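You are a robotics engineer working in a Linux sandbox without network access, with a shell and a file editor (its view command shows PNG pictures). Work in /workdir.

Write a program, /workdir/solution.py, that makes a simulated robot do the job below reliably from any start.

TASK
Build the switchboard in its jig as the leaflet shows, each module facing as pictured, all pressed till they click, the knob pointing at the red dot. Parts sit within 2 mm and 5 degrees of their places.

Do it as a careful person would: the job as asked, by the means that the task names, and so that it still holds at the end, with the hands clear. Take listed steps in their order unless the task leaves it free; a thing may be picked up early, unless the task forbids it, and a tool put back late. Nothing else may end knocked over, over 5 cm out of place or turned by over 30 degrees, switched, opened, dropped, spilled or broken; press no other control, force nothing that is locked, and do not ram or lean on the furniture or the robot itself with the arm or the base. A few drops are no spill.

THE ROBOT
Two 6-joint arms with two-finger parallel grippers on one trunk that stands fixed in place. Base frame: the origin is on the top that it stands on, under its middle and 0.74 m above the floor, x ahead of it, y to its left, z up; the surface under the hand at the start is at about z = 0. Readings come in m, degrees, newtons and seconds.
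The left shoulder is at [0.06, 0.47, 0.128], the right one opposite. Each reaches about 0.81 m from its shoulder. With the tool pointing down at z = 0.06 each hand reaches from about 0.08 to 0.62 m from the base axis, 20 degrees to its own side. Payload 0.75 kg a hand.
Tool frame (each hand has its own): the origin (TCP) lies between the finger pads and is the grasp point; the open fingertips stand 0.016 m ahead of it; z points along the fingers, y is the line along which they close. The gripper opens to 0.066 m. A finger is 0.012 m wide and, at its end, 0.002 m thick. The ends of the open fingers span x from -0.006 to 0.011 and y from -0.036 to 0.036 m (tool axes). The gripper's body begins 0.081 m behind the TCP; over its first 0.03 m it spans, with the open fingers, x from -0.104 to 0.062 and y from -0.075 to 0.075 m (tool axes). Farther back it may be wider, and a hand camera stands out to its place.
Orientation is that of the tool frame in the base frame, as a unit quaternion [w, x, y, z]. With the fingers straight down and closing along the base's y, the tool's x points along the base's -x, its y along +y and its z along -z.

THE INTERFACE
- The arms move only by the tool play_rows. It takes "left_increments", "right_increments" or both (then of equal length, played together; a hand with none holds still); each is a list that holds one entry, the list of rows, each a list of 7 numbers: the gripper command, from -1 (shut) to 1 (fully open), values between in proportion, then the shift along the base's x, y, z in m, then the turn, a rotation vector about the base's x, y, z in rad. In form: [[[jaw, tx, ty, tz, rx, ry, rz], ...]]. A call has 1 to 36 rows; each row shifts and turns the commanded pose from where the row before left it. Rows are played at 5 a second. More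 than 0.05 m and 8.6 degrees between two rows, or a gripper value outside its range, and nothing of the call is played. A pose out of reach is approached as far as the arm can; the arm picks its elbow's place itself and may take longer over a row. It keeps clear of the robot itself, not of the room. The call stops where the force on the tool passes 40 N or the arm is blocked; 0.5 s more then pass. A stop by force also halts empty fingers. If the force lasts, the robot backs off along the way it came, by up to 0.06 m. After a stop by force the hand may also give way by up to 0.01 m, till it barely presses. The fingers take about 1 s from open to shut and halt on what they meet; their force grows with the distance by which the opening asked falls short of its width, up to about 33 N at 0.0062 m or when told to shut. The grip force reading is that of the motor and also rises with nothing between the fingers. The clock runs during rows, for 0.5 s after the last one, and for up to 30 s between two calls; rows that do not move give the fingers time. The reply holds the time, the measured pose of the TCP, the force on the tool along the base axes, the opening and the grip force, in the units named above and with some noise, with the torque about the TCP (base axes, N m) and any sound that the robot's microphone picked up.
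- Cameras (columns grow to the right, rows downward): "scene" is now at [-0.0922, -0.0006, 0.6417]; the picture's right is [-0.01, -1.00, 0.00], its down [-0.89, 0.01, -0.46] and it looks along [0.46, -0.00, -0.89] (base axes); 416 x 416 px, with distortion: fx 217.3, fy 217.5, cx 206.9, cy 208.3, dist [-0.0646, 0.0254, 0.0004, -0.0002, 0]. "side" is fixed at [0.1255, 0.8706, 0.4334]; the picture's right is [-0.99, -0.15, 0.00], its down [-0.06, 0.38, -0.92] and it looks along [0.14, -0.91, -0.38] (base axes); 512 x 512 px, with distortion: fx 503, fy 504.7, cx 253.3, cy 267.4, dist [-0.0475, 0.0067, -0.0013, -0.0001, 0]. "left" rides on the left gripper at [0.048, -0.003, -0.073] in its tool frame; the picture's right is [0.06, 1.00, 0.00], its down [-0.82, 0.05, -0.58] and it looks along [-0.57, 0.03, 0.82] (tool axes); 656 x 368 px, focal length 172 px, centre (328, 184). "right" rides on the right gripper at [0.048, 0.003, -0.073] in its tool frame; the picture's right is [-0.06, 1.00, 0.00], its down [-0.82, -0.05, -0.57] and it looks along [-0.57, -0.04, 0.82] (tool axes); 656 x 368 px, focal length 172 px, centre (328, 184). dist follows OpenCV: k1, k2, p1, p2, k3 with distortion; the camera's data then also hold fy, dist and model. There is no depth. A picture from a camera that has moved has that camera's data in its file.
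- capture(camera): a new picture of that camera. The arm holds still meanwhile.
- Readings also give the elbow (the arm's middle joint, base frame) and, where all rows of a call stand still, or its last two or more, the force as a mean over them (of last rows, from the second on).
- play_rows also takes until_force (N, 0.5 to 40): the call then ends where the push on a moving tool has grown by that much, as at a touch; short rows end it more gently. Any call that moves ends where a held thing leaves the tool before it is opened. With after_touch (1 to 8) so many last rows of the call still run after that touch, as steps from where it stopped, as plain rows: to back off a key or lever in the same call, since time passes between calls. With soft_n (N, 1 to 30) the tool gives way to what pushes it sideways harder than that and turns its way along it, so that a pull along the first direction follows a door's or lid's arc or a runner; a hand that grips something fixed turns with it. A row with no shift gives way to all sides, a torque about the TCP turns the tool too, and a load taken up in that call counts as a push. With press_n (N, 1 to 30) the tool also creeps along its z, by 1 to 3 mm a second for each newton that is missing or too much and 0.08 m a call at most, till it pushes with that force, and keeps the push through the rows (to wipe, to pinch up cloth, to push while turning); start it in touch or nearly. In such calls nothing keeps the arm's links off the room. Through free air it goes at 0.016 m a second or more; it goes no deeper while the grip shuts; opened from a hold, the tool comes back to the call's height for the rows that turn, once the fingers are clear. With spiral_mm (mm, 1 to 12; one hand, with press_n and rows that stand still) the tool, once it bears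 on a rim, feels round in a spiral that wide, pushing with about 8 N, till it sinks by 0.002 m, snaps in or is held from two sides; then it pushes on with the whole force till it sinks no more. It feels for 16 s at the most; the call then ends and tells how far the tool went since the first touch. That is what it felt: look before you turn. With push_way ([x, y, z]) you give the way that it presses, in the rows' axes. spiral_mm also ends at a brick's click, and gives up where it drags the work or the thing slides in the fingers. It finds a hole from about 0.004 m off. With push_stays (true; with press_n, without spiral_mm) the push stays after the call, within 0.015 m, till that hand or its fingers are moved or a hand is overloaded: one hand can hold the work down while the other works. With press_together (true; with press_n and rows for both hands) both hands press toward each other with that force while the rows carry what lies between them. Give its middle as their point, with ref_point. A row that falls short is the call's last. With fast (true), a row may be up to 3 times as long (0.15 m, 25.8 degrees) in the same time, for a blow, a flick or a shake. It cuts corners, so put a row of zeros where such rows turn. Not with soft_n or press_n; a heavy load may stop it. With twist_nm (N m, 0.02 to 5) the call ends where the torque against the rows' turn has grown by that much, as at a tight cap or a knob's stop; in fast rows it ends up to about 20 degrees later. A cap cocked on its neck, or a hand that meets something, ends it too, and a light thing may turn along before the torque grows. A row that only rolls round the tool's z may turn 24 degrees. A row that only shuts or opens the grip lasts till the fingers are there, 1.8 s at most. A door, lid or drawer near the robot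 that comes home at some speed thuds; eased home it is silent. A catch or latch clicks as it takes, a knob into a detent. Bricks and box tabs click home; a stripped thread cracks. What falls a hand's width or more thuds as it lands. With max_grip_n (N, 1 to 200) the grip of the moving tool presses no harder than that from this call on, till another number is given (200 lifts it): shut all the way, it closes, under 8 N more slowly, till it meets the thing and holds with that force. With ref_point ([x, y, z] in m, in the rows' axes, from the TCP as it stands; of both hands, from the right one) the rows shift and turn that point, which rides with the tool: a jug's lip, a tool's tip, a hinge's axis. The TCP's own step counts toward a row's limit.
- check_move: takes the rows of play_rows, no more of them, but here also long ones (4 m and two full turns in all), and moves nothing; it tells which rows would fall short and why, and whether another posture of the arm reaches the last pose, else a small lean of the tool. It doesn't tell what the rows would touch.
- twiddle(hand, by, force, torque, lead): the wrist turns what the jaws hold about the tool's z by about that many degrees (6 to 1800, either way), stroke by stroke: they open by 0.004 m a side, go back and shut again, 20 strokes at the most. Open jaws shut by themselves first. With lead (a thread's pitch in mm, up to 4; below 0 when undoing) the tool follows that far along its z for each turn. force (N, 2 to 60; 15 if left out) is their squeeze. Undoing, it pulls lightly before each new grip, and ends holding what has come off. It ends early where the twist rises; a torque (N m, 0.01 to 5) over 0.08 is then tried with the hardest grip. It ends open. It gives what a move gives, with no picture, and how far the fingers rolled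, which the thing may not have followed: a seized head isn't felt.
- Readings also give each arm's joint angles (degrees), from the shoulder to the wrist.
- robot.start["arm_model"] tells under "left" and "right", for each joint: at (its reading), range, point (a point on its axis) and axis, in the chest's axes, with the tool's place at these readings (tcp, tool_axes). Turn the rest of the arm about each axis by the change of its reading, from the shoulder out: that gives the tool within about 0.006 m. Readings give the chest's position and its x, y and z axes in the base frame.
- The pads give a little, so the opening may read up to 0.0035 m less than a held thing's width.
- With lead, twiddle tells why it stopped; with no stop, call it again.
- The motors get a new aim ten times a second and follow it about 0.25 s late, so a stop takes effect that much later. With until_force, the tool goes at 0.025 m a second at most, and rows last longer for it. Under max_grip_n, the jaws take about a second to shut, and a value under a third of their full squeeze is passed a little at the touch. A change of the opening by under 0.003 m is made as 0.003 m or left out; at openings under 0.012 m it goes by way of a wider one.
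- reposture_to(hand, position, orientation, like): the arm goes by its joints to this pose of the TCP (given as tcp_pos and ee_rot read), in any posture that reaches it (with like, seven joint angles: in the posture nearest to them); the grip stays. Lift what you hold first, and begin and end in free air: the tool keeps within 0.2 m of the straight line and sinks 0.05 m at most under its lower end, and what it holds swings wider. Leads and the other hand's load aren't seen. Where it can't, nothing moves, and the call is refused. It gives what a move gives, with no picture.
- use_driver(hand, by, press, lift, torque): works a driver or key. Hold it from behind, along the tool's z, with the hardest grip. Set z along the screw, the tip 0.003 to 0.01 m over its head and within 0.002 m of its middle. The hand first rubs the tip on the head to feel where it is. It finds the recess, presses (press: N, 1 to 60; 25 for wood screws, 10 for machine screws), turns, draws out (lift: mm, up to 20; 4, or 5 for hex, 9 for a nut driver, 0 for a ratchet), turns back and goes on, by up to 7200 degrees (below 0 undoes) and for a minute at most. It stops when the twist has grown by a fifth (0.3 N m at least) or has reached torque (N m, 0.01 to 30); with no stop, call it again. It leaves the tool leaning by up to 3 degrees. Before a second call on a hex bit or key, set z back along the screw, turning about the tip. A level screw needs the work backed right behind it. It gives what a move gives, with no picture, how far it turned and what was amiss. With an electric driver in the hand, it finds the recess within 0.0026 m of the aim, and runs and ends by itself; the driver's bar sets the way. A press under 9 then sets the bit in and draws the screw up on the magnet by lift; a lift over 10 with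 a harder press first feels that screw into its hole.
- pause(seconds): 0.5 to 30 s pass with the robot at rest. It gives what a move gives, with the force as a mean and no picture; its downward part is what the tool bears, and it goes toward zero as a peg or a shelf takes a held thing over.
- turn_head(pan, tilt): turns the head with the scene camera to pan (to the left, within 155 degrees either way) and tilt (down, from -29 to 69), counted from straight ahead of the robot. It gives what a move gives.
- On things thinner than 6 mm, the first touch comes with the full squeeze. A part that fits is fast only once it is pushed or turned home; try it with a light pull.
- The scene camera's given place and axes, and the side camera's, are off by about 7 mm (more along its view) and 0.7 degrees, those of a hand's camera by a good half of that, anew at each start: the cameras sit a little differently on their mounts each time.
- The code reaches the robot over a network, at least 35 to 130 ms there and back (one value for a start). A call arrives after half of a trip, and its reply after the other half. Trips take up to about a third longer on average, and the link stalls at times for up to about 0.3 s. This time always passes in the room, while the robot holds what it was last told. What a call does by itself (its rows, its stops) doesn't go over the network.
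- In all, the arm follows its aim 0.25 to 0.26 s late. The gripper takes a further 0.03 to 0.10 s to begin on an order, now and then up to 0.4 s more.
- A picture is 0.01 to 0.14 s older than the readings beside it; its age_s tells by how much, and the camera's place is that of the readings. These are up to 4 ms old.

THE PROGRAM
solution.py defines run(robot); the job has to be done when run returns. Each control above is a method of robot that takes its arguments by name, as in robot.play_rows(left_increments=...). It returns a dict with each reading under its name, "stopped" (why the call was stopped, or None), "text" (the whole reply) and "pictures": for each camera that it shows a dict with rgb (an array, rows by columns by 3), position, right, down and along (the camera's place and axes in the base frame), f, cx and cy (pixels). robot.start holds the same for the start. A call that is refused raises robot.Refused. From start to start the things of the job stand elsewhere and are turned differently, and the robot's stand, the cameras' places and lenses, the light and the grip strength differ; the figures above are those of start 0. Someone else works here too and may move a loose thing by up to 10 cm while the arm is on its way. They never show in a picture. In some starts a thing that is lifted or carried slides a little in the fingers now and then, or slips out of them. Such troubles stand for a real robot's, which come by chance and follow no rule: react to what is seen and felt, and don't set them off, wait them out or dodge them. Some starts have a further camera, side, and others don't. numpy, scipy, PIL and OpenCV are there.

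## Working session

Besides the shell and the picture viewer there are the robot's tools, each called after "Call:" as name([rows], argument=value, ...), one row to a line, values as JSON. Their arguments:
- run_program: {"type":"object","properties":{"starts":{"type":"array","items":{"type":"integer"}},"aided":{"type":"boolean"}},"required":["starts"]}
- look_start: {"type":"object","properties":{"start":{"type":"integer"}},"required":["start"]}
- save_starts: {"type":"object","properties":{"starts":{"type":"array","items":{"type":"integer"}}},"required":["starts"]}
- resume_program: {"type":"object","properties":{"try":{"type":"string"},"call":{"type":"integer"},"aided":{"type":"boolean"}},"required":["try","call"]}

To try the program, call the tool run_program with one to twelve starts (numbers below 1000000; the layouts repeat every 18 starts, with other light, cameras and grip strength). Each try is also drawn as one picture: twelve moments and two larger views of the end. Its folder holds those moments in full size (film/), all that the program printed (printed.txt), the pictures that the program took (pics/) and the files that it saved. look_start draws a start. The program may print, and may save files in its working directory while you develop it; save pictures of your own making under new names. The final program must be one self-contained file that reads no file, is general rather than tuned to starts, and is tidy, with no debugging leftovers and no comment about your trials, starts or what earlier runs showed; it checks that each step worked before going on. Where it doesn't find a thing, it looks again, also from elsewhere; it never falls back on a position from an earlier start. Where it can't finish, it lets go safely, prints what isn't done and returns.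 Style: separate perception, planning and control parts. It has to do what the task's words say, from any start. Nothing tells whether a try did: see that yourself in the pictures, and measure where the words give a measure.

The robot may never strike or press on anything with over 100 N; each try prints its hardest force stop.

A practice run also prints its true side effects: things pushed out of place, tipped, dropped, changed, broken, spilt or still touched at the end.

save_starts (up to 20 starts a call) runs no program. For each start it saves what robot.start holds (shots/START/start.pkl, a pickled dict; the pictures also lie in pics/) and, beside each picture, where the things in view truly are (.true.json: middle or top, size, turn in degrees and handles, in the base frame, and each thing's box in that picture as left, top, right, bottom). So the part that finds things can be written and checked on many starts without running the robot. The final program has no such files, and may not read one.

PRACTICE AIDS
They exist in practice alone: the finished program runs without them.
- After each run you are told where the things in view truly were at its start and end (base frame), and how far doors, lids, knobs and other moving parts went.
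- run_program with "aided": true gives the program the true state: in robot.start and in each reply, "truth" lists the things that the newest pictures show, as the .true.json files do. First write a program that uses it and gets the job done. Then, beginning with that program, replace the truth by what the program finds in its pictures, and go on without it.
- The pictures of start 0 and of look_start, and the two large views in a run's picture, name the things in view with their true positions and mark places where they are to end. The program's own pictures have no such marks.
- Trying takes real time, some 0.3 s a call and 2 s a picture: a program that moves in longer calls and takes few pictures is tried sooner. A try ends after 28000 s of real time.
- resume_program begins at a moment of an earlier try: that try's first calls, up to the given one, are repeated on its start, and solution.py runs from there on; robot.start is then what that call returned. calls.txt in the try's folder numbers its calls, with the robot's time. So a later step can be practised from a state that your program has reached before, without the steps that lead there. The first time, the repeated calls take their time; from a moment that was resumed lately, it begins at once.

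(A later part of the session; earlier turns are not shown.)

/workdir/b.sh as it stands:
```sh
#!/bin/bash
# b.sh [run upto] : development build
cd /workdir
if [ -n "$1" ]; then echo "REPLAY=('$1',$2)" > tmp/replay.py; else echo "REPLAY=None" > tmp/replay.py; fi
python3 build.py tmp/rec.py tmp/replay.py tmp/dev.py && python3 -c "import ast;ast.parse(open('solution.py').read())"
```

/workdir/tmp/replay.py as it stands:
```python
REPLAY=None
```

```bash
cd /workdir; cat src/d_vision.py src/e_search.py
```

```text
# ======================================================================================
# Perception: cameras and the fitting of shapes to the edges in a picture
# ======================================================================================

class View:
    """A picture with the pose (x right, y down, z along) and the lens of its camera."""

    def __init__(self, picture, frame=None):
        self.rgb = np.asarray(picture["rgb"], np.float32)
        axes = np.array([picture["right"], picture["down"], picture["along"]], float).T
        stated = pose(picture["position"], Rotation.from_matrix(axes).as_matrix())
        self.frame = stated if frame is None else frame
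        self.focal = np.array([picture["f"], picture.get("fy", picture["f"])], float)
        self.middle = np.array([picture["cx"], picture["cy"]], float) - 0.5
        self.distortion = np.array(picture.get("dist", np.zeros(5)), float)
        self.hidden = np.zeros(self.rgb.shape[:2], np.uint8)
        self.eye = self.frame[:3, 3]

    @cached_property
    def tints(self):
        """Red and blue against green, and brightness, as logarithms relative to the green table."""
        image = np.log(cv2.GaussianBlur(self.rgb, (0, 0), 0.6) + 8)
        hue, brightness = image[..., [0, 2]] - image[..., [1]], image.mean(axis=2)
        table_hue = TABLE_HUE
        for tolerance in (0.22, 0.15):
            table = (np.linalg.norm(hue - table_hue, axis=2) < tolerance) & (self.hidden == 0) & (brightness > 3.3)
            table_hue = np.median(hue[table], axis=0) if table.any() else table_hue
        usual = np.median(brightness[table] if table.any() else brightness)
        total, weight = (cv2.GaussianBlur(np.float32(table * layer), (0, 0), 15) for layer in (brightness, 1))
        return np.float32(np.dstack([hue - table_hue, brightness - (total + 0.02 * usual) / (weight + 0.02)]))

    def project(self, points):
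        local = (np.asarray(points) - self.eye) @ self.frame[:3, :3]
        flat = local[..., :2] / np.maximum(local[..., 2:], 1e-4)
        if self.distortion.any():
            k1, k2, p1, p2, k3 = self.distortion
            x, y = flat[..., 0], flat[..., 1]
            r2 = np.minimum(x * x + y * y, 4.0)
            gain = 1 + r2 * (k1 + r2 * (k2 + r2 * k3))
            flat = np.stack([x * gain + 2 * p1 * x * y + p2 * (r2 + 2 * x * x),
                             y * gain + 2 * p2 * x * y + p1 * (r2 + 2 * y * y)], axis=-1)
        return flat * self.focal + self.middle

    def rays(self, pixels):
        flat = (np.asarray(pixels, float).reshape(-1, 2) - self.middle) / self.focal
        if self.distortion.any():
            flat = cv2.undistortPoints(flat[:, None], np.eye(3), self.distortion)[:, 0]
        return unit(np.c_[flat, np.ones(len(flat))]) @ self.frame[:3, :3].T

    def sample(self, pixels, image=None):
        """Colours at an array of pixel positions whose last axis is (column, row)."""
        image = self.rgb if image is None else image
        where = pixels.reshape(len(pixels), -1, 2).astype(np.float32)
        values = cv2.remap(image, where, None, cv2.INTER_LINEAR, borderMode=cv2.BORDER_REPLICATE)
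        return values.reshape(pixels.shape[:-1] + image.shape[2:])

    def tints_at(self, points):
        """The tints seen at an array of points, and which of the points are in sight."""
        pixels = self.project(points)
        return self.sample(pixels, self.tints), self.shows(pixels)

    def shows(self, pixels, margin=2):
        """Which pixel positions lie in the picture and are not hidden by the fingers."""
        rows, columns = self.hidden.shape
        u, v = np.round(pixels[..., 0]), np.round(pixels[..., 1])
        inside = (u >= margin) & (u < columns - margin) & (v >= margin) & (v < rows - margin)
        u, v = np.clip(u, 0, columns - 1).astype(int), np.clip(v, 0, rows - 1).astype(int)
        return inside & (self.hidden[v, u] == 0)


def shade(normal_z):
    """How bright a face looks under light from above, by the upward part of its normal."""
    return 0.58 + 0.42 * np.clip(normal_z, -0.3, 1)


def trace(eye, rays, things):
    """Distance, paint and upward part of the normal of what the rays meet; a miss is the table."""
    distance = np.full(len(rays), np.inf)
    paint, upward = np.full(len(rays), TABLE), np.ones(len(rays))
    for shape, frame in things:
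        reach, face = shape.cast(carry(inverse(frame), eye), rays @ frame[:3, :3])
        nearer = reach < distance
        distance[nearer] = reach[nearer]
        paint[nearer] = shape.face_paint[face[nearer]]
        upward[nearer] = shape.normals[face[nearer]] @ frame[2, :3]
    return distance, paint, upward


class Outline:
    """The edge samples of a shape that a view should show as clean steps in colour."""

    def __init__(self, view, shape, frame, others=(), least_contrast=20.0):
        points, facing = shape.edge_points(carry(inverse(frame), view.eye))
        pixels = view.project(carry(frame, points))
        index = np.flatnonzero(facing & view.shows(pixels))
        self.index, self.points, self.tangents = index, points[index], shape.tangents[index]
        self.contrast, self.certainty = np.zeros((len(index), 3)), np.zeros(len(index))
        if len(index) == 0:
            return
        pixels, across = self.in_picture(view, frame)
        offsets = np.array([-1.8, -0.7, 0.0, 0.7, 1.8])
        probes = pixels[:, None] + offsets[:, None] * across[:, None]
        distance, paint, upward = trace(view.eye, view.rays(probes), [(shape, frame), *others])
        colour = (PAINT_COLOURS[paint] * shade(upward)[:, None]).reshape(len(index), len(offsets), 3)
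        own = np.linalg.norm(carry(frame, self.points) - view.eye, axis=1)
        in_sight = distance.reshape(len(index), -1)[:, 2] > own - 1.0 * MM - 2 * shape.fillets[index, 0]
        self.contrast = colour[:, -1] - colour[:, 0]
        step = np.linalg.norm(self.contrast, axis=1)
        mixed = (np.linalg.norm(colour[:, 0] - colour[:, 1], axis=1)
                 + np.linalg.norm(colour[:, 3] - colour[:, 4], axis=1))
        keep = in_sight & (step > least_contrast) & (mixed < 0.6 * step)
        keep &= view.shows(probes).all(axis=1)
        paint = paint.reshape(len(index), -1)
        self.certainty = (np.minimum(step / 80, 1) * np.where(paint[:, 0] == paint[:, -1], 0.3, 1))[keep]
        self.index, self.points = self.index[keep], self.points[keep]
        self.tangents, self.contrast = self.tangents[keep], self.contrast[keep]

    def __len__(self):
        return len(self.points)

    def in_picture(self, view, frame):
        """The samples' pixel positions and the directions across their edges."""
        pixels = view.project(carry(frame, self.points))
        along = unit(view.project(carry(frame, self.points + 0.2 * MM * self.tangents)) - pixels)
        return pixels, np.c_[-along[:, 1], along[:, 0]]

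    def search(self, view, frame, reach):
        """How far across each sample the picture's matching edge lies, and how clear it is."""
        pixels, across = self.in_picture(view, frame)
        steps = np.arange(-reach - 1.5, reach + 1.51, 0.5)
        along = np.c_[across[:, 1], -across[:, 0]]
        line = pixels[:, None] + steps[:, None] * across[:, None]
        colours = sum(view.sample(line + side * along[:, None]) for side in (-1, 0, 1)) / 3
        change = colours[:, 4:] + colours[:, 3:-1] - colours[:, 1:-3] - colours[:, :-4]
        steps = steps[2:-2]
        matching = np.sum(change * unit(self.contrast)[:, None], axis=2)
        response = np.maximum(matching, 0) ** 2 / (np.linalg.norm(change, axis=2) + 1e-6)
        response *= view.shows(line[:, 2:-2], margin=0)
        is_peak = (response[:, 1:-1] >= response[:, :-2]) & (response[:, 1:-1] > response[:, 2:])
        expected = np.linalg.norm(self.contrast, axis=1)
        clarity = response[:, 1:-1] / (response[:, 1:-1] + 0.3 * expected[:, None] + 4)
        merit = is_peak * clarity * np.exp(-0.5 * (steps[1:-1] / reach) ** 2)
        best, rows = merit.argmax(axis=1), np.arange(len(pixels))
        before, at, after = (response[rows, best + k] for k in range(3))
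        fraction = 0.5 * (before - after) / np.minimum(before - 2 * at + after, -1e-6)
        offset = steps[best + 1] + 0.5 * np.clip(fraction, -0.5, 0.5)
        return offset, np.where(merit[rows, best] > 0, clarity[rows, best], 0.0)

    def slopes(self, view, frame):
        """How each sample moves across its edge, in pixels, with a shift and turn of the shape."""
        pixels, across = self.in_picture(view, frame)
        world = carry(frame, self.points)
        by_shift = np.stack([np.sum((view.project(world + 1e-5 * axis) - pixels) * across, axis=1)
                             for axis in np.eye(3)], axis=1) / 1e-5
        return np.c_[by_shift, np.cross(world - frame[:3, 3], by_shift)]


class Fit:
    """A fitted pose, its information matrix and the share of the outline that agrees with it."""

    def __init__(self, frame, information=np.zeros((6, 6)), agreement=0.0, count=0):
        self.frame, self.information, self.agreement, self.count = frame, information, agreement, count


def fit_edges(view, shape, guess, doubt, others=(), reaches=(8, 5, 3, 2)):
    """Moves the shape from the guess, within its doubt (a covariance), onto the picture's edges."""
    frame, prior = guess, np.linalg.inv(doubt)
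    fit = Fit(guess)
    for reach in reaches:
        outline = Outline(view, shape, frame, others)
        if len(outline) < 8:
            return Fit(guess)
        for _ in range(2):
            offset, clarity = outline.search(view, frame, reach)
            slopes = outline.slopes(view, frame)
            back, step = difference(guess, frame), np.zeros(6)
            worth = clarity ** 2 / 0.4 ** 2 * min(1.0, 60 / len(outline))
            for scale in np.geomspace(reach, max(0.5, reach / 4), 5):
                weight = worth / (1 + ((offset - slopes @ step) / scale) ** 2) ** 2
                information = slopes.T @ (weight[:, None] * slopes)
                step = np.linalg.solve(information + prior, slopes.T @ (weight * offset) + prior @ back)
            frame = moved(frame, step)
        agrees = (np.abs(offset - slopes @ step) < 0.9) & (clarity > 0.35)
        fit = Fit(frame, information, float(np.average(agrees, weights=outline.certainty)), len(outline))
    return fit


def spread(shift, tilt, yaw=None, height=None):
    """The covariance of a pose from its standard deviations."""
    yaw, height = tilt if yaw is None else yaw, shift if height is None else height
    return np.diag(np.square([shift, shift, height, tilt, tilt, yaw]))


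def hide_fingers(view, tool, opening):
    """Marks the pixels behind the fingers of the hand that carries the camera."""
    for prism in finger_prisms(opening) + knuckle_prisms(opening):
        corners = np.clip(view.project(carry(tool, prism.corners)), -5000, 5000)
        cv2.fillConvexPoly(view.hidden, cv2.convexHull(np.round(corners).astype(np.int32)), 1)
    view.hidden = cv2.dilate(view.hidden, np.ones((5, 5), np.uint8))


def find_mount(picture, stated_mount, opening):
    """Where a hand camera truly sits in its tool frame, judged by the outline of the fingers."""
    view = View(picture, stated_mount)
    fingers = Shape(finger_prisms(opening), 1.5)
    fingers.keep_edges(fingers.points[:, 2] > np.where(fingers.points[:, 0] < 0, -22, -12) * MM)
    fits = [fit_edges(view, fingers, pose((x * MM, y * MM, 0)), spread(6 * MM, 0.15 * DEG), reaches=(10, 7, 4, 2))
            for x in (0, -4, 4) for y in (0, -4, 4)]
    best = max(fits, key=lambda fit: fit.agreement)
    return inverse(best.frame) @ stated_mount, best.agreement
# ======================================================================================
# Perception: searching a picture for things by their paints
# ======================================================================================

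class Part:
    """A thing on the bench: its kind, its pose and how well its last picture bore them out."""

    def __init__(self, kind, frame, score=0.0):
        self.kind, self.frame, self.score = kind, frame, score

    @property
    def shape(self):
        return SHAPES[self.kind]

    @property
    def middle(self):
        return carry(self.frame, self.shape.centre)

    @property
    def solid(self):
        return self.shape, self.frame

    @property
    def hull(self):
        return self.shape.hull.placed(self.frame)


def expected_tints(paint, lit):
    return np.where(np.asarray(lit)[..., None], LIT_TINTS[paint], SHADED_TINTS[paint])


def likeness(tints, paint, lit):
    """From 0 to 1, how well tints suit a paint; paint and lit may be arrays like the tints."""
    return 1 / (1 + (np.sum(((tints - expected_tints(paint, lit)) / TINT_SPREADS[paint]) ** 2, axis=-1) / 5) ** 2)


def greenness(tints):
    """From 0 to 1, how surely tints are those of the table, whose sheen varies."""
    return np.clip((0.24 - tints[..., 0]) / 0.1, 0, 1) * np.clip((0.25 - tints[..., 1]) / 0.1, 0, 1)


def lattice(low, high, cell, height):
    """Points on a level plane, rows along x and columns along y."""
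    xs, ys = (np.arange(a, b, cell) for a, b in zip(low, high))
    return np.stack(np.broadcast_arrays(xs[:, None], ys, height), axis=-1)


def sweep(view, kind, frames, reach, cell):
    """Slides a kind from each of these poses by up to reach in x and y; the best fits come first."""
    shape = SHAPES[kind]
    corners = np.array([carry(frame, shape.corners) for frame in frames]).reshape(-1, 3)
    height = np.percentile(corners[:, 2], 70)
    cast = view.eye + (corners - view.eye) * (height - view.eye[2]) / np.minimum(corners[:, 2:] - view.eye[2], -0.02)
    steps, rim = int(reach / cell) + 1, 3
    pad = (steps + rim) * cell
    points = lattice(cast.min(0)[:2] - pad, cast.max(0)[:2] + pad, cell, height)
    tints, seen = view.tints_at(points)
    inner = points[steps:-steps, steps:-steps]
    rays = unit(inner.reshape(-1, 3) - view.eye)
    layers, found = {}, []
    not_table = np.float32(seen * (1 - greenness(tints)))
    for frame in frames:
        _, paint, upward = (a.reshape(inner.shape[:2]) for a in trace(view.eye, rays, [(shape, frame)]))
        covered = np.uint8(paint != TABLE)
        around = cv2.dilate(covered, np.ones((2 * rim + 1,) * 2)) - cv2.dilate(covered, np.ones((3, 3)))
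        score = -0.5 * cv2.matchTemplate(not_table, np.float32(around), cv2.TM_CCORR)
        code = (2 * paint + (upward > 0.6)) * covered
        for key in np.unique(code[code > 0]):
            if key not in layers:
                layers[key] = np.float32(seen * (2 * likeness(tints, key // 2, key % 2 == 1) - 0.8))
            score += cv2.matchTemplate(layers[key], np.float32(code == key), cv2.TM_CCORR)
        best = np.unravel_index(score.argmax(), score.shape)
        found.append(Part(kind, shifted(frame, np.r_[np.subtract(best, steps) * cell, 0]), score[best] * cell ** 2))
    return sorted(found, key=lambda part: -part.score)


def paint_score(view, part, others=()):
    """The pixels that bear a part out less those against it, and how many it should cover."""
    corners = view.project(carry(part.frame, part.shape.corners))
    low, high = np.clip([corners.min(0), corners.max(0) + 1], 0, view.hidden.shape[::-1]).astype(int)
    stride = 1 + int(np.prod(high - low) > 20000)
    pixels = np.stack(np.meshgrid(*(np.arange(a, b, stride) for a, b in zip(low, high))), axis=-1).reshape(-1, 2)
    pixels = pixels[view.shows(pixels)]
    if len(pixels) == 0:
        return 0.0, 0
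    rays = view.rays(pixels)
    distance, paint, upward = trace(view.eye, rays, [part.solid])
    own = distance < trace(view.eye, rays, others)[0]
    if not own.any():
        return 0.0, 0
    tints, paint, lit = view.tints[pixels[own, 1], pixels[own, 0]], paint[own], upward[own] > 0.6
    cast = np.median(tints - expected_tints(paint, lit), axis=0)
    tints = tints - np.clip(cast, -0.5 * MOST_COLOUR_CAST, MOST_COLOUR_CAST)
    match = np.maximum(likeness(tints, paint, lit), 0.9 * likeness(tints, paint, ~lit))
    return float(np.sum(2 * match - 1)) * stride ** 2, int(own.sum()) * stride ** 2


def read_marks(view, part, others=(), loyalty=0.0):
    """Of the part's lookalikes, the one whose marks the view shows, and its lead in pixels."""
    options = [Part(kind, part.frame @ flat_pose(0, 0, 0, angle)) for kind, angle in lookalikes(part.kind)]
    for option in options:
        same = option.kind == part.kind and np.allclose(option.frame, part.frame)
        option.score = paint_score(view, option, others)[0] + loyalty * same
    options.sort(key=lambda option: -option.score)
    return options[0], options[0].score - options[1].score if len(options) > 1 else np.inf


def judged(view, kind, fit, others):
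    """The part of a fit, scored by its edges and its paints."""
    votes, area = paint_score(view, Part(kind, fit.frame), others)
    return Part(kind, fit.frame, fit.agreement + 0.4 * votes / max(area, 1))


def rough_guesses(view, kinds, rests, place, reach):
    """The poses near a place in which parts of these kinds best match the paints in a view."""
    guesses = []
    for kind, rest in product(kinds, rests):
        big = SHAPES[kind].radius > 0.05
        level = rest in ("upright", "face down")
        yaws = np.arange(0, 181 if level and kind != "knob" else 360, 4 if big else 15) * DEG
        cell = (4 if big else 1.2 if kind == "knob" else 2.5) * MM
        guesses += sweep(view, kind, resting(kind, rest, place, yaws), reach, cell)[:1 if len(kinds) > 1 else 3]
    return sorted(guesses, key=lambda part: -part.score)[:6]


def recognise(view, kinds, place, reach, others=()):
    """The part of one of these kinds that is best seen resting within reach of a place, or None."""
    best = Part(None, None, 0.8)
    usual = ("upright", "left side") if kinds[0] in MODULE_KINDS else ("upright",)
    fallen = ("near end", "face down") if kinds[0] in MODULE_KINDS else ("face down",) * (kinds[0] == "knob")
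    for rests in (usual, fallen):
        for guess in rough_guesses(view, kinds, rests, place, reach):
            part = guess
            for reaches in ((6, 4, 3), (4, 3, 2)):
                part = read_marks(view, part, others)[0]
                fit = fit_edges(view, part.shape, part.frame, spread(4 * MM, 1 * DEG, 10 * DEG, 2 * MM), others, reaches)
                part.frame = fit.frame
            if fit.count > 20 and abs(part.middle[2] - guess.middle[2]) < 9 * MM:
                best = max(best, judged(view, part.kind, fit, others), key=lambda each: each.score)
        if best.score > 1.05:
            break
    return best if best.kind else None


def find_large(view, kind, middle, reach):
    """The jig, grid or plate in a view from afar, standing on the table, or None."""
    rough = sweep(view, kind, resting(kind, "upright", middle, np.arange(0, 180, 4) * DEG), reach, 5 * MM)[0]
    yaws = yaw_of(rough.frame) + np.arange(-6, 7, 1.5) * DEG
    near = sweep(view, kind, resting(kind, "upright", rough.frame[:3, 3], yaws), 0.03, 2.5 * MM)[0]
    fit = fit_edges(view, near.shape, near.frame, spread(5 * MM, 0.3 * DEG, 3 * DEG, 0.5 * MM), reaches=(3, 2, 2))
    near.frame = flat_pose(*fit.frame[:2, 3], 0, yaw_of(fit.frame))
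    return near if fit.agreement > 0.6 and near.score > 0 else None


def find_leaflet(view, jig):
    """The pose of the foot of the leaflet, y pointing away from the jig, which it faces; or None."""
    along = np.linspace(-0.2, 0.2, 15)
    sheet = np.r_[[(x, 0, 0.012) for x in along], [(x, 0, z) for x in (-0.203, 0.203) for z in (0.03, 0.06, 0.1)]]
    table = [(x, -0.012, 0) for x in along] + [(x, y, 0) for x in (-0.224, 0.224) for y in (0, 0.01, 0.02)]
    points = np.r_[carry(LEAFLET_LEAN, sheet), table]
    shifts = lattice((-0.3, 0.08), (0.3, 0.5), 8 * MM, 0).reshape(-1, 1, 3)
    best, foot = 0.4, None
    for side in (0, np.pi):
        front = jig @ flat_pose(0, 0, 0, side)
        for yaw in np.arange(-18, 19, 3) * DEG:
            tints, seen = view.tints_at(carry(front, points @ turn(Z * yaw).T + shifts))
            green = greenness(tints)
            paper = (1 - green) * np.clip(0.6 + tints[..., 2], 0, 1)
            score = (np.mean((seen * paper)[:, :len(sheet)], axis=1) * np.mean((seen * green)[:, len(sheet):], axis=1))
            if score.max() > best:
                best, foot = score.max(), front @ flat_pose(*shifts[score.argmax(), 0], yaw)
    if foot is None:
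        return None
    shape = Shape([box(span(LEAFLET_SIZE[0]), (0, 1), (0, LEAFLET_SIZE[1]), "white", frame=LEAFLET_LEAN)], 5.0)
    shape.keep_edges(shape.points[:, 2] < 0.1)
    fit = fit_edges(view, shape, foot, spread(15 * MM, 0.1 * DEG, 3 * DEG, 0.2 * MM), reaches=(6, 4, 3, 2))
    return fit.frame if fit.agreement > 0.5 else foot


class TopView:
    """A view laid out on the table, less what known prisms cover: where it is bare, what stands on it."""

    CELL = 3 * MM

    def __init__(self, view, known, low=(-0.25, -0.75), high=(0.75, 0.75)):
        self.points = lattice(low, high, self.CELL, 0.012)
        tints, seen = view.tints_at(self.points)
        self.open = seen.copy()
        for prism in known:
            self.open[self.open] = ~prism.hides(view.eye, self.points[self.open], 6 * MM)
        self.bare = np.float32(seen * greenness(tints))
        patches = cv2.morphologyEx(np.uint8(cv2.blur(self.bare, (5, 5)) > 0.7), cv2.MORPH_OPEN, np.ones((9, 9)))
        self.table = np.zeros_like(patches)
        if patches.any():
            cv2.fillConvexPoly(self.table, cv2.convexHull(cv2.findNonZero(patches)), 1)
        ground = cv2.medianBlur(np.uint8(np.clip(128 + 100 * tints * self.open[..., None], 0, 255)), 35)
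        contrast = tints - (ground - 128.0) / 100
        self.light = np.clip(contrast[..., 2] - 0.2, 0, 0.6) * (1 - self.bare) / 0.6
        self.dark = np.clip(contrast[..., 0] / 0.2, 0, 1) * np.clip(0.3 - contrast[..., 2] / 0.4, 0, 1)

    def _mean(self, layer, inner, outer):
        """The mean of a layer over the open ground in a ring round each cell."""
        count = int(outer / self.CELL)
        distance = np.hypot(*np.mgrid[-count:count + 1, -count:count + 1]) * self.CELL
        ring = np.float32((distance >= inner) & (distance <= outer))
        total, weight = (cv2.filter2D(np.float32(self.open * values), -1, ring) for values in (layer, 1))
        return total / np.maximum(weight, (0.3 if inner else 0.7) * ring.sum())

    def _peaks(self, score, least):
        score = cv2.GaussianBlur(score * self.table, (0, 0), 1.5)
        peaks = np.argwhere((score == cv2.dilate(score, np.ones((19, 19)))) & (score > least))
        return [(float(score[i, j]), self.points[i, j] * (1, 1, 0)) for i, j in peaks]

    def table_places(self, spacing):
        """Evenly spaced places that lie well within the table."""
        inside = cv2.erode(self.table, np.ones((41, 41)), borderValue=0) > 0
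        step = round(spacing / self.CELL)
        return self.points[::step, ::step][inside[::step, ::step]] * (1, 1, 0)

    def light_specks(self):
        """Scores and places of what may be modules."""
        return self._peaks(self._mean(self.light, 0, 0.018) * self._mean(self.bare, 0.04, 0.052) ** 2, 0.04)

    def dark_specks(self):
        """Scores and places of what may be the knob."""
        alone = (1 - np.minimum(8 * self._mean(self.light, 0, 0.03), 0.8)) * cv2.erode(self.table, np.ones((13, 13)))
        return self._peaks(self._mean(self.dark, 0, 0.012) * self._mean(self.bare, 0.021, 0.03) ** 2 * alone, 0.04)
```

```bash
cd /workdir; ./b.sh; timeout 400 python3 tmp/off.py 021_start3 2>&1 | tail -5; tail -30 tmp/off.txt | cut -c1-200; cat tmp/off.py
```

```text
Mishap: the fingers missed the grid
ended AssertionError(('replay differs', 79, 'capture', 'play_rows'))
    ~~~~~~~~~~~~~^^^^^^^^^^^^^^^^^^^^^^^^^^^^^^^^^^^^^^^^^^^^^^^^^^^^^^^^^^^^^^^^^^^
  File "/workdir/src/i_job.py", line 390, in _persist
    self._recover()
    ~~~~~~~~~~~~~^^
  File "/workdir/tmp/dev.py", line 14, in new
    r = old(*a, **k)
  File "/workdir/tmp/dev.py", line 14, in new
    r = old(*a, **k)
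  File "/workdir/src/i_job.py", line 433, in _recover
    arm.go(self.bench.room(arm).raised(arm.tool, min(0.12 - arm.tool[2, 3], 0.07)), stride=10 * MM)
    ~~~~~~^^^^^^^^^^^^^^^^^^^^^^^^^^^^^^^^^^^^^^^^^^^^^^^^^^^^^^^^^^^^^^^^^^^^^^^^^^^^^^^^^^^^^^^^^
  File "/workdir/src/h_arm.py", line 112, in go
    self.follow(straight_path(self.tool, target, stride), **options)
    ~~~~~~~~~~~^^^^^^^^^^^^^^^^^^^^^^^^^^^^^^^^^^^^^^^^^^^^^^^^^^^^^
  File "/workdir/tmp/dev.py", line 14, in new
    r = old(*a, **k)
  File "/workdir/src/h_arm.py", line 109, in follow
    self.follow_joints(rows, **options)
    ~~~~~~~~~~~~~~~~~~^^^^^^^^^^^^^^^^^
  File "/workdir/src/h_arm.py", line 97, in follow_joints
    self._send(aims, rest, **options)
    ~~~~~~~~~~^^^^^^^^^^^^^^^^^^^^^^^
  File "/workdir/src/h_arm.py", line 79, in _send
    reply = self.robot.play_rows(**{self.side + "_increments": [rows[first:first + MOST_ROWS]]}, **options)
  File "/workdir/tmp/rec.py", line 24, in call
    e = s.old.pop(0); assert e[0] == name, ('replay differs', len(s.log), e[0], name); s.log.append(e)
                             ^^^^^^^^^^^^
AssertionError: ('replay differs', 79, 'capture', 'play_rows')

#55 102s END cpu 17s
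# off.py RUN : runs the current sources against a logged run as far as the calls match; log in tmp/off.txt
import sys,glob,os
os.chdir('/workdir/tmp')
g={'REPLAY':(sys.argv[1],10**6),'DBG':'/workdir/tmp/off.txt'}
for n in sorted(glob.glob('/workdir/src/*.py'))+['/workdir/tmp/rec.py','/workdir/tmp/dev.py']: exec(compile(open(n).read(),n,'exec'),g)
class End(BaseException): pass
class Fake:
    class Refused(Exception): pass
    def __getattr__(s,n):
        def f(**k): raise End(n)
        return f
try: g['run'](Fake())
except (End,AssertionError) as e: print('ended',repr(e))
```

Call:
run_program(starts=[1,3,4,9])

```text
start 1: the program ran to its end; ended at 383 s after 238 calls; force stops 0; side effects: none; picture: runs/022_start1/film.png
truly, at the start (base frame, m): module grid middle [0.196, 0.241, 0.005], turned 167.0 degrees; pilot light middle [0.445, -0.025, 0.011], turned -74.0 degrees; rocker switch middle [0.175, -0.074, 0.011], turned -167.0 degrees; rocker switch middle [0.185, -0.318, 0.011], turned -54.0 degrees; rocker switch middle [0.344, -0.167, 0.011], turned -36.0 degrees; fan regulator middle [0.272, -0.401, 0.019], turned 167.0 degrees; outlet module middle [0.329, -0.26, 0.015], turned -13.0 degrees; regulator knob middle [0.413, -0.182, 0.007], turned 56.0 degrees; face plate middle [0.437, 0.157, 0.005], turned 84.0 degrees; switchboard leaflet middle [0.62, 0.029, 0.133], turned -86.0 degrees
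truly, at the end (base frame, m): module grid middle [0.288, 0.02, 0.035], turned -90.0 degrees; pilot light middle [0.288, 0.1, 0.038], turned 90.0 degrees; rocker switch middle [0.288, 0.077, 0.039], turned -90.0 degrees; rocker switch middle [0.185, -0.318, 0.011], turned -54.0 degrees; rocker switch middle [0.288, 0.054, 0.039], turned -90.0 degrees; fan regulator middle [0.272, -0.401, 0.019], turned 167.0 degrees; outlet module middle [0.329, -0.26, 0.015], turned -13.0 degrees; regulator knob middle [0.413, -0.182, 0.007], turned 56.0 degrees; face plate middle [0.437, 0.157, 0.005], turned 84.0 degrees
Mishap: the left arm was stopped
Mishap: the rocker cannot be taken as it lies
Mishap: the rocker cannot be taken as it lies
Mishap: the rocker cannot be taken as it lies
Mishap: the rocker cannot be taken as it lies
Mishap: the rocker cannot be taken as it lies
Mishap: the rocker cannot be taken as it lies
Mishap: the rocker cannot be taken as it lies
Mishap: the rocker cannot be taken as it lies
Not done: rocker, regulator, outlet, plate, knob (too many mishaps)

start 3: the program ran to its end; ended at 837 s after 557 calls; force stops 0; side effects: none; picture: runs/022_start3/film.png
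truly, at the start (base frame, m): module grid middle [0.2, 0.296, 0.005], turned -65.0 degrees; pilot light middle [0.122, -0.296, 0.011], turned 2.0 degrees; rocker switch middle [0.366, -0.257, 0.011], turned -89.0 degrees; rocker switch middle [0.217, -0.415, 0.011], turned 94.0 degrees; rocker switch middle [0.211, -0.216, 0.011], turned -56.0 degrees; fan regulator middle [0.392, -0.529, 0.019], turned -63.0 degrees; outlet module middle [0.44, -0.306, 0.015], turned -18.0 degrees; regulator knob middle [0.43, -0.187, 0.007], turned 59.0 degrees; face plate middle [0.55, 0.262, 0.005], turned 4.0 degrees; switchboard leaflet middle [0.623, -0.145, 0.133], turned -95.0 degrees
truly, at the end (base frame, m): module grid middle [0.338, -0.08, 0.035], turned -90.0 degrees; pilot light middle [0.338, 0.0, 0.038], turned 90.0 degrees; rocker switch middle [0.338, -0.023, 0.039], turned -90.0 degrees; rocker switch middle [0.217, -0.112, 0.017], turned -179.0 degrees; rocker switch middle [0.338, -0.046, 0.039], turned -90.0 degrees; fan regulator middle [0.392, -0.529, 0.019], turned -63.0 degrees; outlet module middle [0.44, -0.306, 0.015], turned -18.0 degrees; regulator knob middle [0.43, -0.187, 0.007], turned 59.0 degrees; face plate middle [0.55, 0.262, 0.005], turned 4.0 degrees; green spool middle [0.449, 0.79, 0.031], turned -180.0 degrees
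Mishap: the pilot is not where it was
Mishap: the rocker is not held fit for seating
Mishap: the rocker is not held fit for seating
Mishap: the rocker is not held fit for seating
Mishap: the rocker is not held fit for seating
Mishap: the rocker is not held fit for seating
Mishap: the rocker is not held fit for seating
Mishap: the rocker is not held fit for seating
Mishap: the rocker is not held fit for seating
Not done: rocker, regulator, outlet, plate, knob (too many mishaps)

start 4: the program ran to its end; ended at 643 s after 440 calls; force stops 0; side effects: none; picture: runs/022_start4/film.png
truly, at the start (base frame, m): module grid middle [0.145, 0.244, 0.005], turned -19.0 degrees; pilot light middle [0.137, -0.208, 0.011], turned -85.0 degrees; rocker switch middle [0.29, -0.17, 0.011], turned -114.0 degrees; rocker switch middle [0.343, -0.444, 0.011], turned 135.0 degrees; rocker switch middle [0.425, -0.031, 0.011], turned 82.0 degrees; fan regulator middle [0.206, 0.012, 0.019], turned 76.0 degrees; outlet module middle [0.366, -0.272, 0.015], turned 111.0 degrees; regulator knob middle [0.45, -0.155, 0.007], turned -162.0 degrees; face plate middle [0.414, 0.338, 0.005], turned 59.0 degrees; switchboard leaflet middle [0.653, 0.086, 0.133], turned -85.0 degrees
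truly, at the end (base frame, m): module grid middle [0.338, 0.021, 0.035], turned -90.0 degrees; pilot light middle [0.338, 0.101, 0.038], turned 90.0 degrees; rocker switch middle [0.338, 0.055, 0.039], turned -90.0 degrees; rocker switch middle [0.338, 0.032, 0.039], turned -90.0 degrees; rocker switch middle [0.338, 0.078, 0.039], turned -90.0 degrees; fan regulator middle [0.338, -0.002, 0.041], turned -90.0 degrees; outlet module middle [0.366, -0.272, 0.015], turned 111.0 degrees; regulator knob middle [0.45, -0.155, 0.007], turned -162.0 degrees; face plate middle [0.414, 0.338, 0.005], turned 59.0 degrees
Mishap: the rocker is not held fit for seating
Mishap: the outlet cannot be taken as it lies
Mishap: the outlet cannot be taken as it lies
Mishap: the outlet cannot be taken as it lies
Mishap: the outlet cannot be taken as it lies
Mishap: the outlet cannot be taken as it lies
Mishap: the outlet cannot be taken as it lies
Mishap: the outlet cannot be taken as it lies
Mishap: the outlet cannot be taken as it lies
Not done: outlet, plate, knob (too many mishaps)

start 9: the program ran to its end; ended at 804 s after 544 calls; force stops 0; side effects: none; picture: runs/022_start9/film.png
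truly, at the start (base frame, m): module grid middle [0.164, 0.186, 0.005], turned 77.0 degrees; pilot light middle [0.48, -0.114, 0.011], turned -93.0 degrees; rocker switch middle [0.224, -0.164, 0.011], turned 78.0 degrees; rocker switch middle [0.163, -0.299, 0.011], turned 64.0 degrees; rocker switch middle [0.34, -0.184, 0.011], turned 94.0 degrees; fan regulator middle [0.354, -0.287, 0.019], turned -69.0 degrees; outlet module middle [0.453, -0.288, 0.015], turned -87.0 degrees; regulator knob middle [0.407, -0.17, 0.007], turned 67.0 degrees; face plate middle [0.38, 0.411, 0.005], turned -107.0 degrees; switchboard leaflet middle [0.646, 0.035, 0.133], turned -93.0 degrees
truly, at the end (base frame, m): module grid middle [0.338, 0.02, 0.035], turned -90.0 degrees; pilot light middle [0.338, 0.1, 0.038], turned 90.0 degrees; rocker switch middle [0.338, 0.054, 0.039], turned -90.0 degrees; rocker switch middle [0.338, 0.031, 0.039], turned -90.0 degrees; rocker switch middle [0.338, 0.077, 0.039], turned -90.0 degrees; fan regulator middle [0.339, -0.003, 0.042], turned -90.0 degrees; outlet module middle [0.339, -0.049, 0.037], turned -90.0 degrees; regulator knob middle [0.407, -0.17, 0.007], turned 67.0 degrees; face plate middle [0.339, 0.019, 0.046], turned 90.0 degrees
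Mishap: the plate does not click home
Mishap: the fingers missed the plate
Mishap: the fingers missed the plate
Mishap: the fingers missed the plate
Mishap: the fingers missed the plate
Mishap: the fingers missed the plate
Mishap: the fingers missed the plate
Mishap: the fingers missed the plate
Not done: plate, knob (too many mishaps)
```

```bash
cd /workdir; grep -v "refit\|held \|step " runs/022_start9/dbg.txt | cut -c1-170
```

```text
#4 7s specks [('ro', 0.16, -0.31, 0.48), ('ro', 0.22, -0.18, 0.49), ('ro', 0.34, -0.2, 0.48), ('ro', 0.36, -0.29, 0.96), ('ro', 0.46, -0.29, 0.96), ('ro', 0.48, -0.11, 0.
#4 7s jig (0.332,0.013,0.000) upright y-89 [('grid', '(0.160,0.178,0.000) upright y77'), ('plate', '(0.368,0.397,0.000) upright y74')]
#6 13s mount 1.0 [-1.1 -1.6  3.6  0.1  0.  -0.2]
#6 13s   jig 0.97 [ 4.6 10.8 -0.   0.   0.4  1.2]
#8 15s   jig 0.91 [ 0.1 -0.6  0.4 -0.2  0.7  0.1]
#10 17s   jig 0.97 [ 0.7  0.4  1.6  0.6  0.6 -0.2]
#12 21s   jig 0.93 [ 1.5 -0.3 -0.4 -0.1 -0.3  0. ]
#14 26s   jig 0.95 [ 0.8  0.   0.6 -0.5 -0.4 -0.1]
#16 29s   jig 0.99 [-0.5  0.2  0.2  0.2  0.2 -0. ]
#18 32s   jig 0.98 [-0.9 -0.6  0.2 -0.4  0.6 -0.1]
#21 43s mount 0.99 [ 0.2  0.7  2.   0.1  0.  -0. ]
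#21 43s   jig 0.98 [ 4.6  6.6  1.8  0.9  0.5 -4. ]
#23 45s   jig 0.92 [-0.   0.2 -2.2 -0.1  0.   0. ]
#25 48s   jig 0.93 [ 0.  -0.   0.8 -0.3  0.4 -0.3]
#27 51s   jig 0.92 [ 2.4 -0.8  0.6 -0.4  0.  -0. ]
#29 56s   jig 0.99 [-0.7  0.  -0.2  0.   0.  -0. ]
#31 59s   jig 0.94 [-0.4 -0.1 -0.8 -0.1  0.1 -0. ]
#33 62s   jig 0.94 [-0.1  1.   1.   0.3  0.3  0.1]
#35 65s examine knob [ 0.398 -0.171] 0.51
#35 65s    recognise [ 0.405 -0.179] -> knob 1.32 (0.403,-0.177,0.001) upright y71
#37 67s examine rocker [ 0.33  -0.203] 0.52
#37 67s    recognise [ 0.334 -0.199] -> rocker 1.36 (0.334,-0.174,0.009) right side y95
#39 70s examine rocker [ 0.359 -0.294] 0.96
#39 70s    recognise [ 0.348 -0.296] -> regulator 1.28 (0.349,-0.294,-0.001) upright y-68
#41 72s examine rocker [ 0.458 -0.294] 0.96
#41 72s    recognise [ 0.447 -0.302] -> outlet 1.38 (0.449,-0.293,-0.002) upright y-86
#43 75s examine rocker [ 0.479 -0.111] 0.41
#43 75s    recognise [ 0.474 -0.113] -> pilot 1.29 (0.474,-0.136,0.008) left side y88
#45 79s examine rocker [ 0.211 -0.181] 0.49
#45 79s    recognise [ 0.218 -0.18 ] -> rocker 1.33 (0.223,-0.156,0.010) right side y79
#47 82s examine rocker [ 0.155 -0.321] 0.49
#47 82s    recognise [ 0.156 -0.314] -> rocker 1.37 (0.168,-0.292,0.010) right side y65
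#47 82s PICK left grid (0.160,0.178,0.000) upright y77 lean 0 w26
#54 94s   jaw 0 -> 25.3
#56 95s SEAT left grid
#58 101s    sight board [-0.2 -0.2 -0.1 -0.1  0.1 -0. ] part in board [-0.8  0.3 86.   0.5 -0.5 -0.2]
#61 106s    sight board [0.2 0.  0.3 0.4 0.1 0. ] part in board [ 1.   1.6 55.5  6.3 -1.9  0.2]
#65 116s    sight board [-0.5  0.3  0.2 -0.7  0.1 -0.1] part in board [ 0.1 -0.8 31.   0.1  0.8 -0.1]
#67 121s   pushed [-0.5 -0.1  0.3 -0.2 -0.3  0. ] [ 0.1 -1.9  2.9] clicks 0
#67 121s   let go (0.332,0.013,0.031) upright y-89 [ 0.1 -1.9  2.9]
#69 123s   jaw 35 -> 35.2
#71 124s    sight board [ 0.5 -0.3 -0.   0.1 -0.   0.1] part in board [-0.4 -0.6 29.6  0.4  0.2 -0. ]
#71 124s SEATED
#71 124s PICK right pilot (0.474,-0.136,0.008) left side y88 lean 20 w32
#78 142s   jaw 0 -> 30.7
#80 144s PUT right pilot (0.470,-0.046,0.010) left side y90
#88 156s   let go (0.472,-0.042,0.007) left side y91 [0.2 3.  4.4]
#90 157s   jaw 48 -> 47.8
#91 159s PICK left pilot (0.472,-0.042,0.007) left side y91 lean 47 w45
#98 174s   jaw 0 -> 43.8
#100 176s PUT left pilot (0.380,0.210,0.000) upright y-120
#107 189s   let go (0.381,0.208,0.001) upright y-120 [ 0.4  2.3 11.4]
#109 192s   jaw 58 -> 57.9
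#110 193s PICK left pilot (0.381,0.208,0.001) upright y-120 lean 0 w45
#116 206s   jaw 0 -> 43.8
#118 207s SEAT left pilot
#120 210s    sight board [ 0.1 -0.  -0.3 -0.1 -0.1 -0. ] part in board [-81.   -0.6  85.3   0.2   0.4  -0. ]
#123 213s    sight board [-0.2  0.2  0.  -0.1 -0.1 -0. ] part in board [-81.1  -4.5  62.7  -7.3  -9.   -0.1]
#127 220s    sight board [-0.2 -0.2 -0.3 -0.  -0.1 -0. ] part in board [-80.1  -0.1  29.4   0.3  -0.3   0. ]
#133 227s   pushed [ 1.3 -1.   0.2 -0.7 -0.7  0.2] [ 1.2 -0.1 15.5] clicks 1
#133 227s   let go (0.333,0.092,0.021) upright y-89 [ 1.2 -0.1 15.5]
#135 230s   jaw 54 -> 53.8
#136 232s SEATED
#136 232s PICK right rocker (0.334,-0.174,0.009) right side y95 lean 26 w45
#143 245s   jaw 0 -> 43.8
#145 247s PUT right rocker (0.470,0.060,0.000) upright y-90
#152 260s   let go (0.470,0.062,-0.001) upright y-90 [-4.2 -5.   4.1]
#154 262s   jaw 58 -> 57.9
#155 263s PICK left rocker (0.470,0.062,-0.001) upright y-90 lean 15 w45
#162 278s   jaw 0 -> 43.8
#164 279s SEAT left rocker
#166 282s    sight board [ 0.4 -0.6 -0.3  0.   0.2  0. ] part in board [-57.2  -0.2  86.5   0.1  -0.6   0.1]
#169 285s    sight board [ 0.1  0.1 -0.   0.  -0.2 -0. ] part in board [-55.5   4.   61.7   7.1   9.2  -0.2]
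#173 292s    sight board [-0.5 -0.3  0.  -0.  -0.1 -0.1] part in board [-56.4   0.1  29.9   0.1   0.4  -0.2]
#184 304s   pushed [ 1.2 -0.9  2.8 -0.9 -0.8 -0.4] [-6.1 14.8 33.6] clicks 1
#184 304s   let go (0.333,0.069,0.025) upright y-90 [-6.1 14.8 33.6]
#186 306s   jaw 54 -> 53.8
#188 308s    sight board [ 0.1  0.3  0.  -0.  -0.3  0. ] part in board [-57.2   0.1  23.3  -0.3  -0.7   0.3]
#188 308s  press
#190 310s    sight board [-0.1  0.3  0.3 -0.  -0.   0. ] part in board [-56.9   0.   22.9  -0.6  -0.4   0.3]
#197 318s   pushed [ 1.  -1.6  1.2 -0.9 -0.4 -0. ] [-2.4  4.1 13.5] clicks 2
#198 320s SEATED
#198 320s PICK right rocker (0.223,-0.156,0.010) right side y79 lean 3 w45
#205 335s   jaw 0 -> 43.8
#207 337s PUT right rocker (0.183,-0.180,0.010) right side y180
#214 350s   let go (0.183,-0.180,0.009) right side y-180 [-2.1 -3.6 18.3]
#216 352s   jaw 58 -> 57.9
#217 354s PICK right rocker (0.183,-0.180,0.009) right side y-180 lean 39 w45
#223 366s   jaw 0 -> 43.8
#225 367s PUT right rocker (0.200,0.090,0.000) upright y-60
#232 380s   let go (0.201,0.091,0.001) upright y-60 [-0.1 -1.1  5.4]
#234 382s   jaw 58 -> 57.9
#235 383s PICK left rocker (0.201,0.091,0.001) upright y-60 lean 15 w45
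#242 398s   jaw 0 -> 43.8
#244 400s SEAT left rocker
#246 402s    sight board [-0.   0.1  0.1  0.  -0.2 -0.1] part in board [-35.4  -2.4  83.4   0.4  -0.2  -0.4]
#249 405s    sight board [ 0.1 -0.2 -0.5 -0.1  0.1 -0. ] part in board [-32.5   3.2  63.1   7.2   9.    0.1]
#253 413s    sight board [-0.1  0.2  0.4  0.1  0.2  0. ] part in board [-33.5  -0.2  27.9   0.3  -0.1  -0. ]
#265 426s   pushed [ 1.  -1.7  2.4 -1.4 -0.6 -0.4] [-5.9 14.1 34.9] clicks 2
#265 426s   let go (0.333,0.045,0.024) upright y-90 [-5.9 14.1 34.9]
#267 428s   jaw 54 -> 53.8
#269 430s    sight board [ 0.1 -0.6  0.   0.  -0.3  0. ] part in board [-34.3   0.   23.3  -0.2  -0.7   0.1]
#269 430s  press
#271 432s    sight board [-0.   0.  -0.4 -0.  -0.1 -0. ] part in board [-34.7  -0.1  23.4  -0.6  -0.1   0.4]
#279 442s   pushed [ 0.5 -0.5  1.6 -0.8 -0.6 -0.1] [-0.6  3.7 16.8] clicks 3
#280 443s SEATED
#280 443s PICK right rocker (0.168,-0.292,0.010) right side y65 lean 3 w32
#287 457s   jaw 0 -> 31.8
#289 459s PUT right rocker (0.222,-0.135,0.010) right side y120
#296 471s   let go (0.221,-0.134,0.009) right side y120 [-1.2 -0.4 11.1]
#298 473s   jaw 48 -> 47.8
#299 475s PICK right rocker (0.221,-0.134,0.009) right side y120 lean 47 w45
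#305 486s   jaw 0 -> 43.7
#307 488s PUT right rocker (0.200,-0.150,0.000) upright y-30
#317 504s   let go (0.202,-0.148,-0.008) upright y-30 [ 1.3 -1.6 12.2]
#319 505s   jaw 58 -> 57.8
#320 507s PICK right rocker (0.202,-0.148,-0.008) upright y-30 lean 15 w45
#326 515s   jaw 0 -> 43.8
#328 516s SEAT right rocker
#330 519s    sight board [ 0.1 -1.1 -1.5  0.1 -0.2  0. ] part in board [-11.6   0.7  86.2  -0.1   1.1  -0.1]
#333 523s    sight board [-0.5  0.3  0.4 -0.  -0.  -0.1] part in board [-9.3 -1.8 61.6 -7.1 10.4  0.4]
#337 530s    sight board [ 0.4  0.2 -0.  -0.2  0.7  0.1] part in board [-11.1   0.7  28.4   0.9   0.8  -0.6]
#346 540s   pushed [-0.7  0.9  0.4  0.8 -0.4  0.2] [-6.1 -7.9 20.1] clicks 1
#346 540s   let go (0.332,0.026,0.021) upright y-89 [-6.1 -7.9 20.1]
#348 541s   jaw 54 -> 53.6
#349 543s SEATED
#349 543s PICK right regulator (0.349,-0.294,-0.001) upright y-68 lean 15 w45
#355 555s   jaw 0 -> 43.8
#357 557s SEAT right regulator
#359 560s    sight board [ 0.3  0.7 -0.5  0.4  0.7  0.1] part in board [23.5 -5.2 84.4  0.8  0.2  0.1]
#362 564s    sight board [-0.1  0.2 -0.3  0.1  0.3  0.1] part in board [25.   1.1 63.9  7.2  5.7  0.3]
#366 571s    sight board [-0.9 -1.   0.3 -0.2 -0.8 -0.2] part in board [22.5 -0.3 26.4 -0.8  1.4 -0.4]
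#374 580s   pushed [ 1.4  2.2  0.7  1.  -0.7 -0.1] [-0.7 -3.  14.9] clicks 2
#374 580s   let go (0.334,-0.007,0.022) upright y-89 [-0.7 -3.  14.9]
#376 581s   jaw 54 -> 53.6
#377 583s SEATED
#377 583s PICK right outlet (0.449,-0.293,-0.002) upright y-86 lean 1 w45
#383 592s   jaw 0 -> 43.8
#385 594s SEAT right outlet
#387 597s    sight board [-0.6  0.1 -0.1  0.2 -0.2  0.1] part in board [70.8 -1.7 86.  -0.3  0.2  0.3]
#390 600s    sight board [ 0.3 -0.3  0.2 -0.  -0.1  0. ] part in board [70.9  2.3 62.9  7.2  6.2 -0.1]
#394 608s    sight board [-0.2 -0.1 -0.3  0.   0.2 -0.1] part in board [69.6 -0.3 28.3  0.4  0.7  0.2]
#401 616s   pushed [ 1.1  1.6 -0.   0.5 -0.2  0.1] [ 0.1 -0.4 13.8] clicks 3
#401 616s   let go (0.334,-0.054,0.022) upright y-89 [ 0.1 -0.4 13.8]
#403 618s   jaw 54 -> 53.4
#404 619s SEATED
#404 619s PICK left plate (0.368,0.397,0.000) upright y74 lean 15 w20
#411 632s   jaw 0 -> 18.9
#413 634s SEAT left plate
#415 640s    sight board [-0.3 -0.9  0.2 -0.4  0.1 -0.1] part in board [ 0.2 -6.2 84.9  0.5  1.  -0.4]
#418 645s    sight board [ 0.2 -0.  -0.2  0.1 -0.3 -0. ] part in board [-2.3  2.9 74.1 -9.  -2.2 -0.1]
#422 654s    sight board [-0.1 -0.3  0.3  0.2  0.2 -0. ] part in board [-0.3  0.4 49.6  0.4 -0.   0.2]
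#422 654s   let go (0.333,0.012,0.050) upright y-89 [0.7 1.9 0.7]
#424 656s   jaw 23 -> 22.7
#426 657s    sight board [ 0.   1.2  0.1 -0.   0.1  0.2] part in board [ 0.2 -0.2 40.3  0.4 -0.3 -0.4]
#426 657s  press
#428 660s    sight board [ 0.6  0.3 -0.   0.2 -0.6  0. ] part in board [-0.1 -0.4 40.5 -0.6 -0.2 -0.2]
#444 678s   pushed [ 0.3 -2.6  1.9 -2.  -0.8 -0.8] [-2.2  5.6 35.3] clicks 3
#446 680s    sight board [ 0.1 -1.  -0.2 -0.3  1.2  0.1] part in board [ 0.3 -0.3 39.4  0.4  0.1 -0.2]
#446 680s  press
#448 682s    sight board [ 0.3 -0.2 -0.1  0.1 -0.8 -0.2] part in board [-0.  -0.1 39.5 -1.4  0.  -0. ]
#464 700s   pushed [ 0.6 -0.6  2.1 -1.4 -0.9 -0.6] [-2.2  8.4 35.6] clicks 3
#466 701s    sight board [-0.5  0.2  0.1 -0.1  0.8  0.1] part in board [ 0.3  0.3 39.2  0.2  0.  -0. ]
#466 701s  press
#468 704s    sight board [ 0.1 -0.1 -0.1  0.1 -0.4 -0.1] part in board [ 0.2  0.1 39.4 -0.1 -0.1  0. ]
#485 723s   pushed [ 0.3 -1.3  1.7 -1.5 -0.6 -0.8] [-2.7  7.8 34.7] clicks 3
#486 724s !!! MISHAP <run_path>.Mishap: the plate does not click home ['_persist', '_fit', '_move', 'seat']
#487 725s PICK left plate (0.333,0.012,0.039) upright y-89 lean 15 w20
#493 733s   jaw 0 -> 0.0
#494 734s   jaw 40 -> 37.8
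#494 734s !!! MISHAP <run_path>.Mishap: the fingers missed the plate ['_persist', '_fit', '_move', 'pick']
#495 736s PICK left plate (0.334,0.016,0.042) upright y-89 lean 16 w20
#501 744s   jaw 0 -> 0.0
#502 745s   jaw 40 -> 37.9
#502 745s !!! MISHAP <run_path>.Mishap: the fingers missed the plate ['_persist', '_fit', '_move', 'pick']
#503 747s PICK left plate (0.333,0.012,0.040) upright y-89 lean 15 w20
#509 754s   jaw 0 -> 0.0
#510 756s   jaw 40 -> 37.8
#510 756s !!! MISHAP <run_path>.Mishap: the fingers missed the plate ['_persist', '_fit', '_move', 'pick']
#511 757s PICK left plate (0.333,0.017,0.043) upright y-89 lean 16 w20
#517 765s   jaw 0 -> 0.0
#518 766s   jaw 40 -> 37.9
#518 766s !!! MISHAP <run_path>.Mishap: the fingers missed the plate ['_persist', '_fit', '_move', 'pick']
#519 768s PICK left plate (0.334,0.013,0.041) upright y-90 lean 15 w20
#525 775s   jaw 0 -> 0.0
#526 777s   jaw 40 -> 38.1
#526 777s !!! MISHAP <run_path>.Mishap: the fingers missed the plate ['_persist', '_fit', '_move', 'pick']
#527 778s PICK left plate (0.333,0.012,0.041) upright y-90 lean 15 w20
#533 786s   jaw 0 -> 0.0
#534 787s   jaw 40 -> 38.1
#534 787s !!! MISHAP <run_path>.Mishap: the fingers missed the plate ['_persist', '_fit', '_move', 'pick']
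#535 789s PICK left plate (0.333,0.013,0.041) upright y-90 lean 15 w20
#541 796s   jaw 0 -> 0.0
#542 798s   jaw 40 -> 37.4
#542 798s !!! MISHAP <run_path>.Mishap: the fingers missed the plate ['_persist', '_fit', '_move', 'pick']
#544 804s END cpu 60s
```

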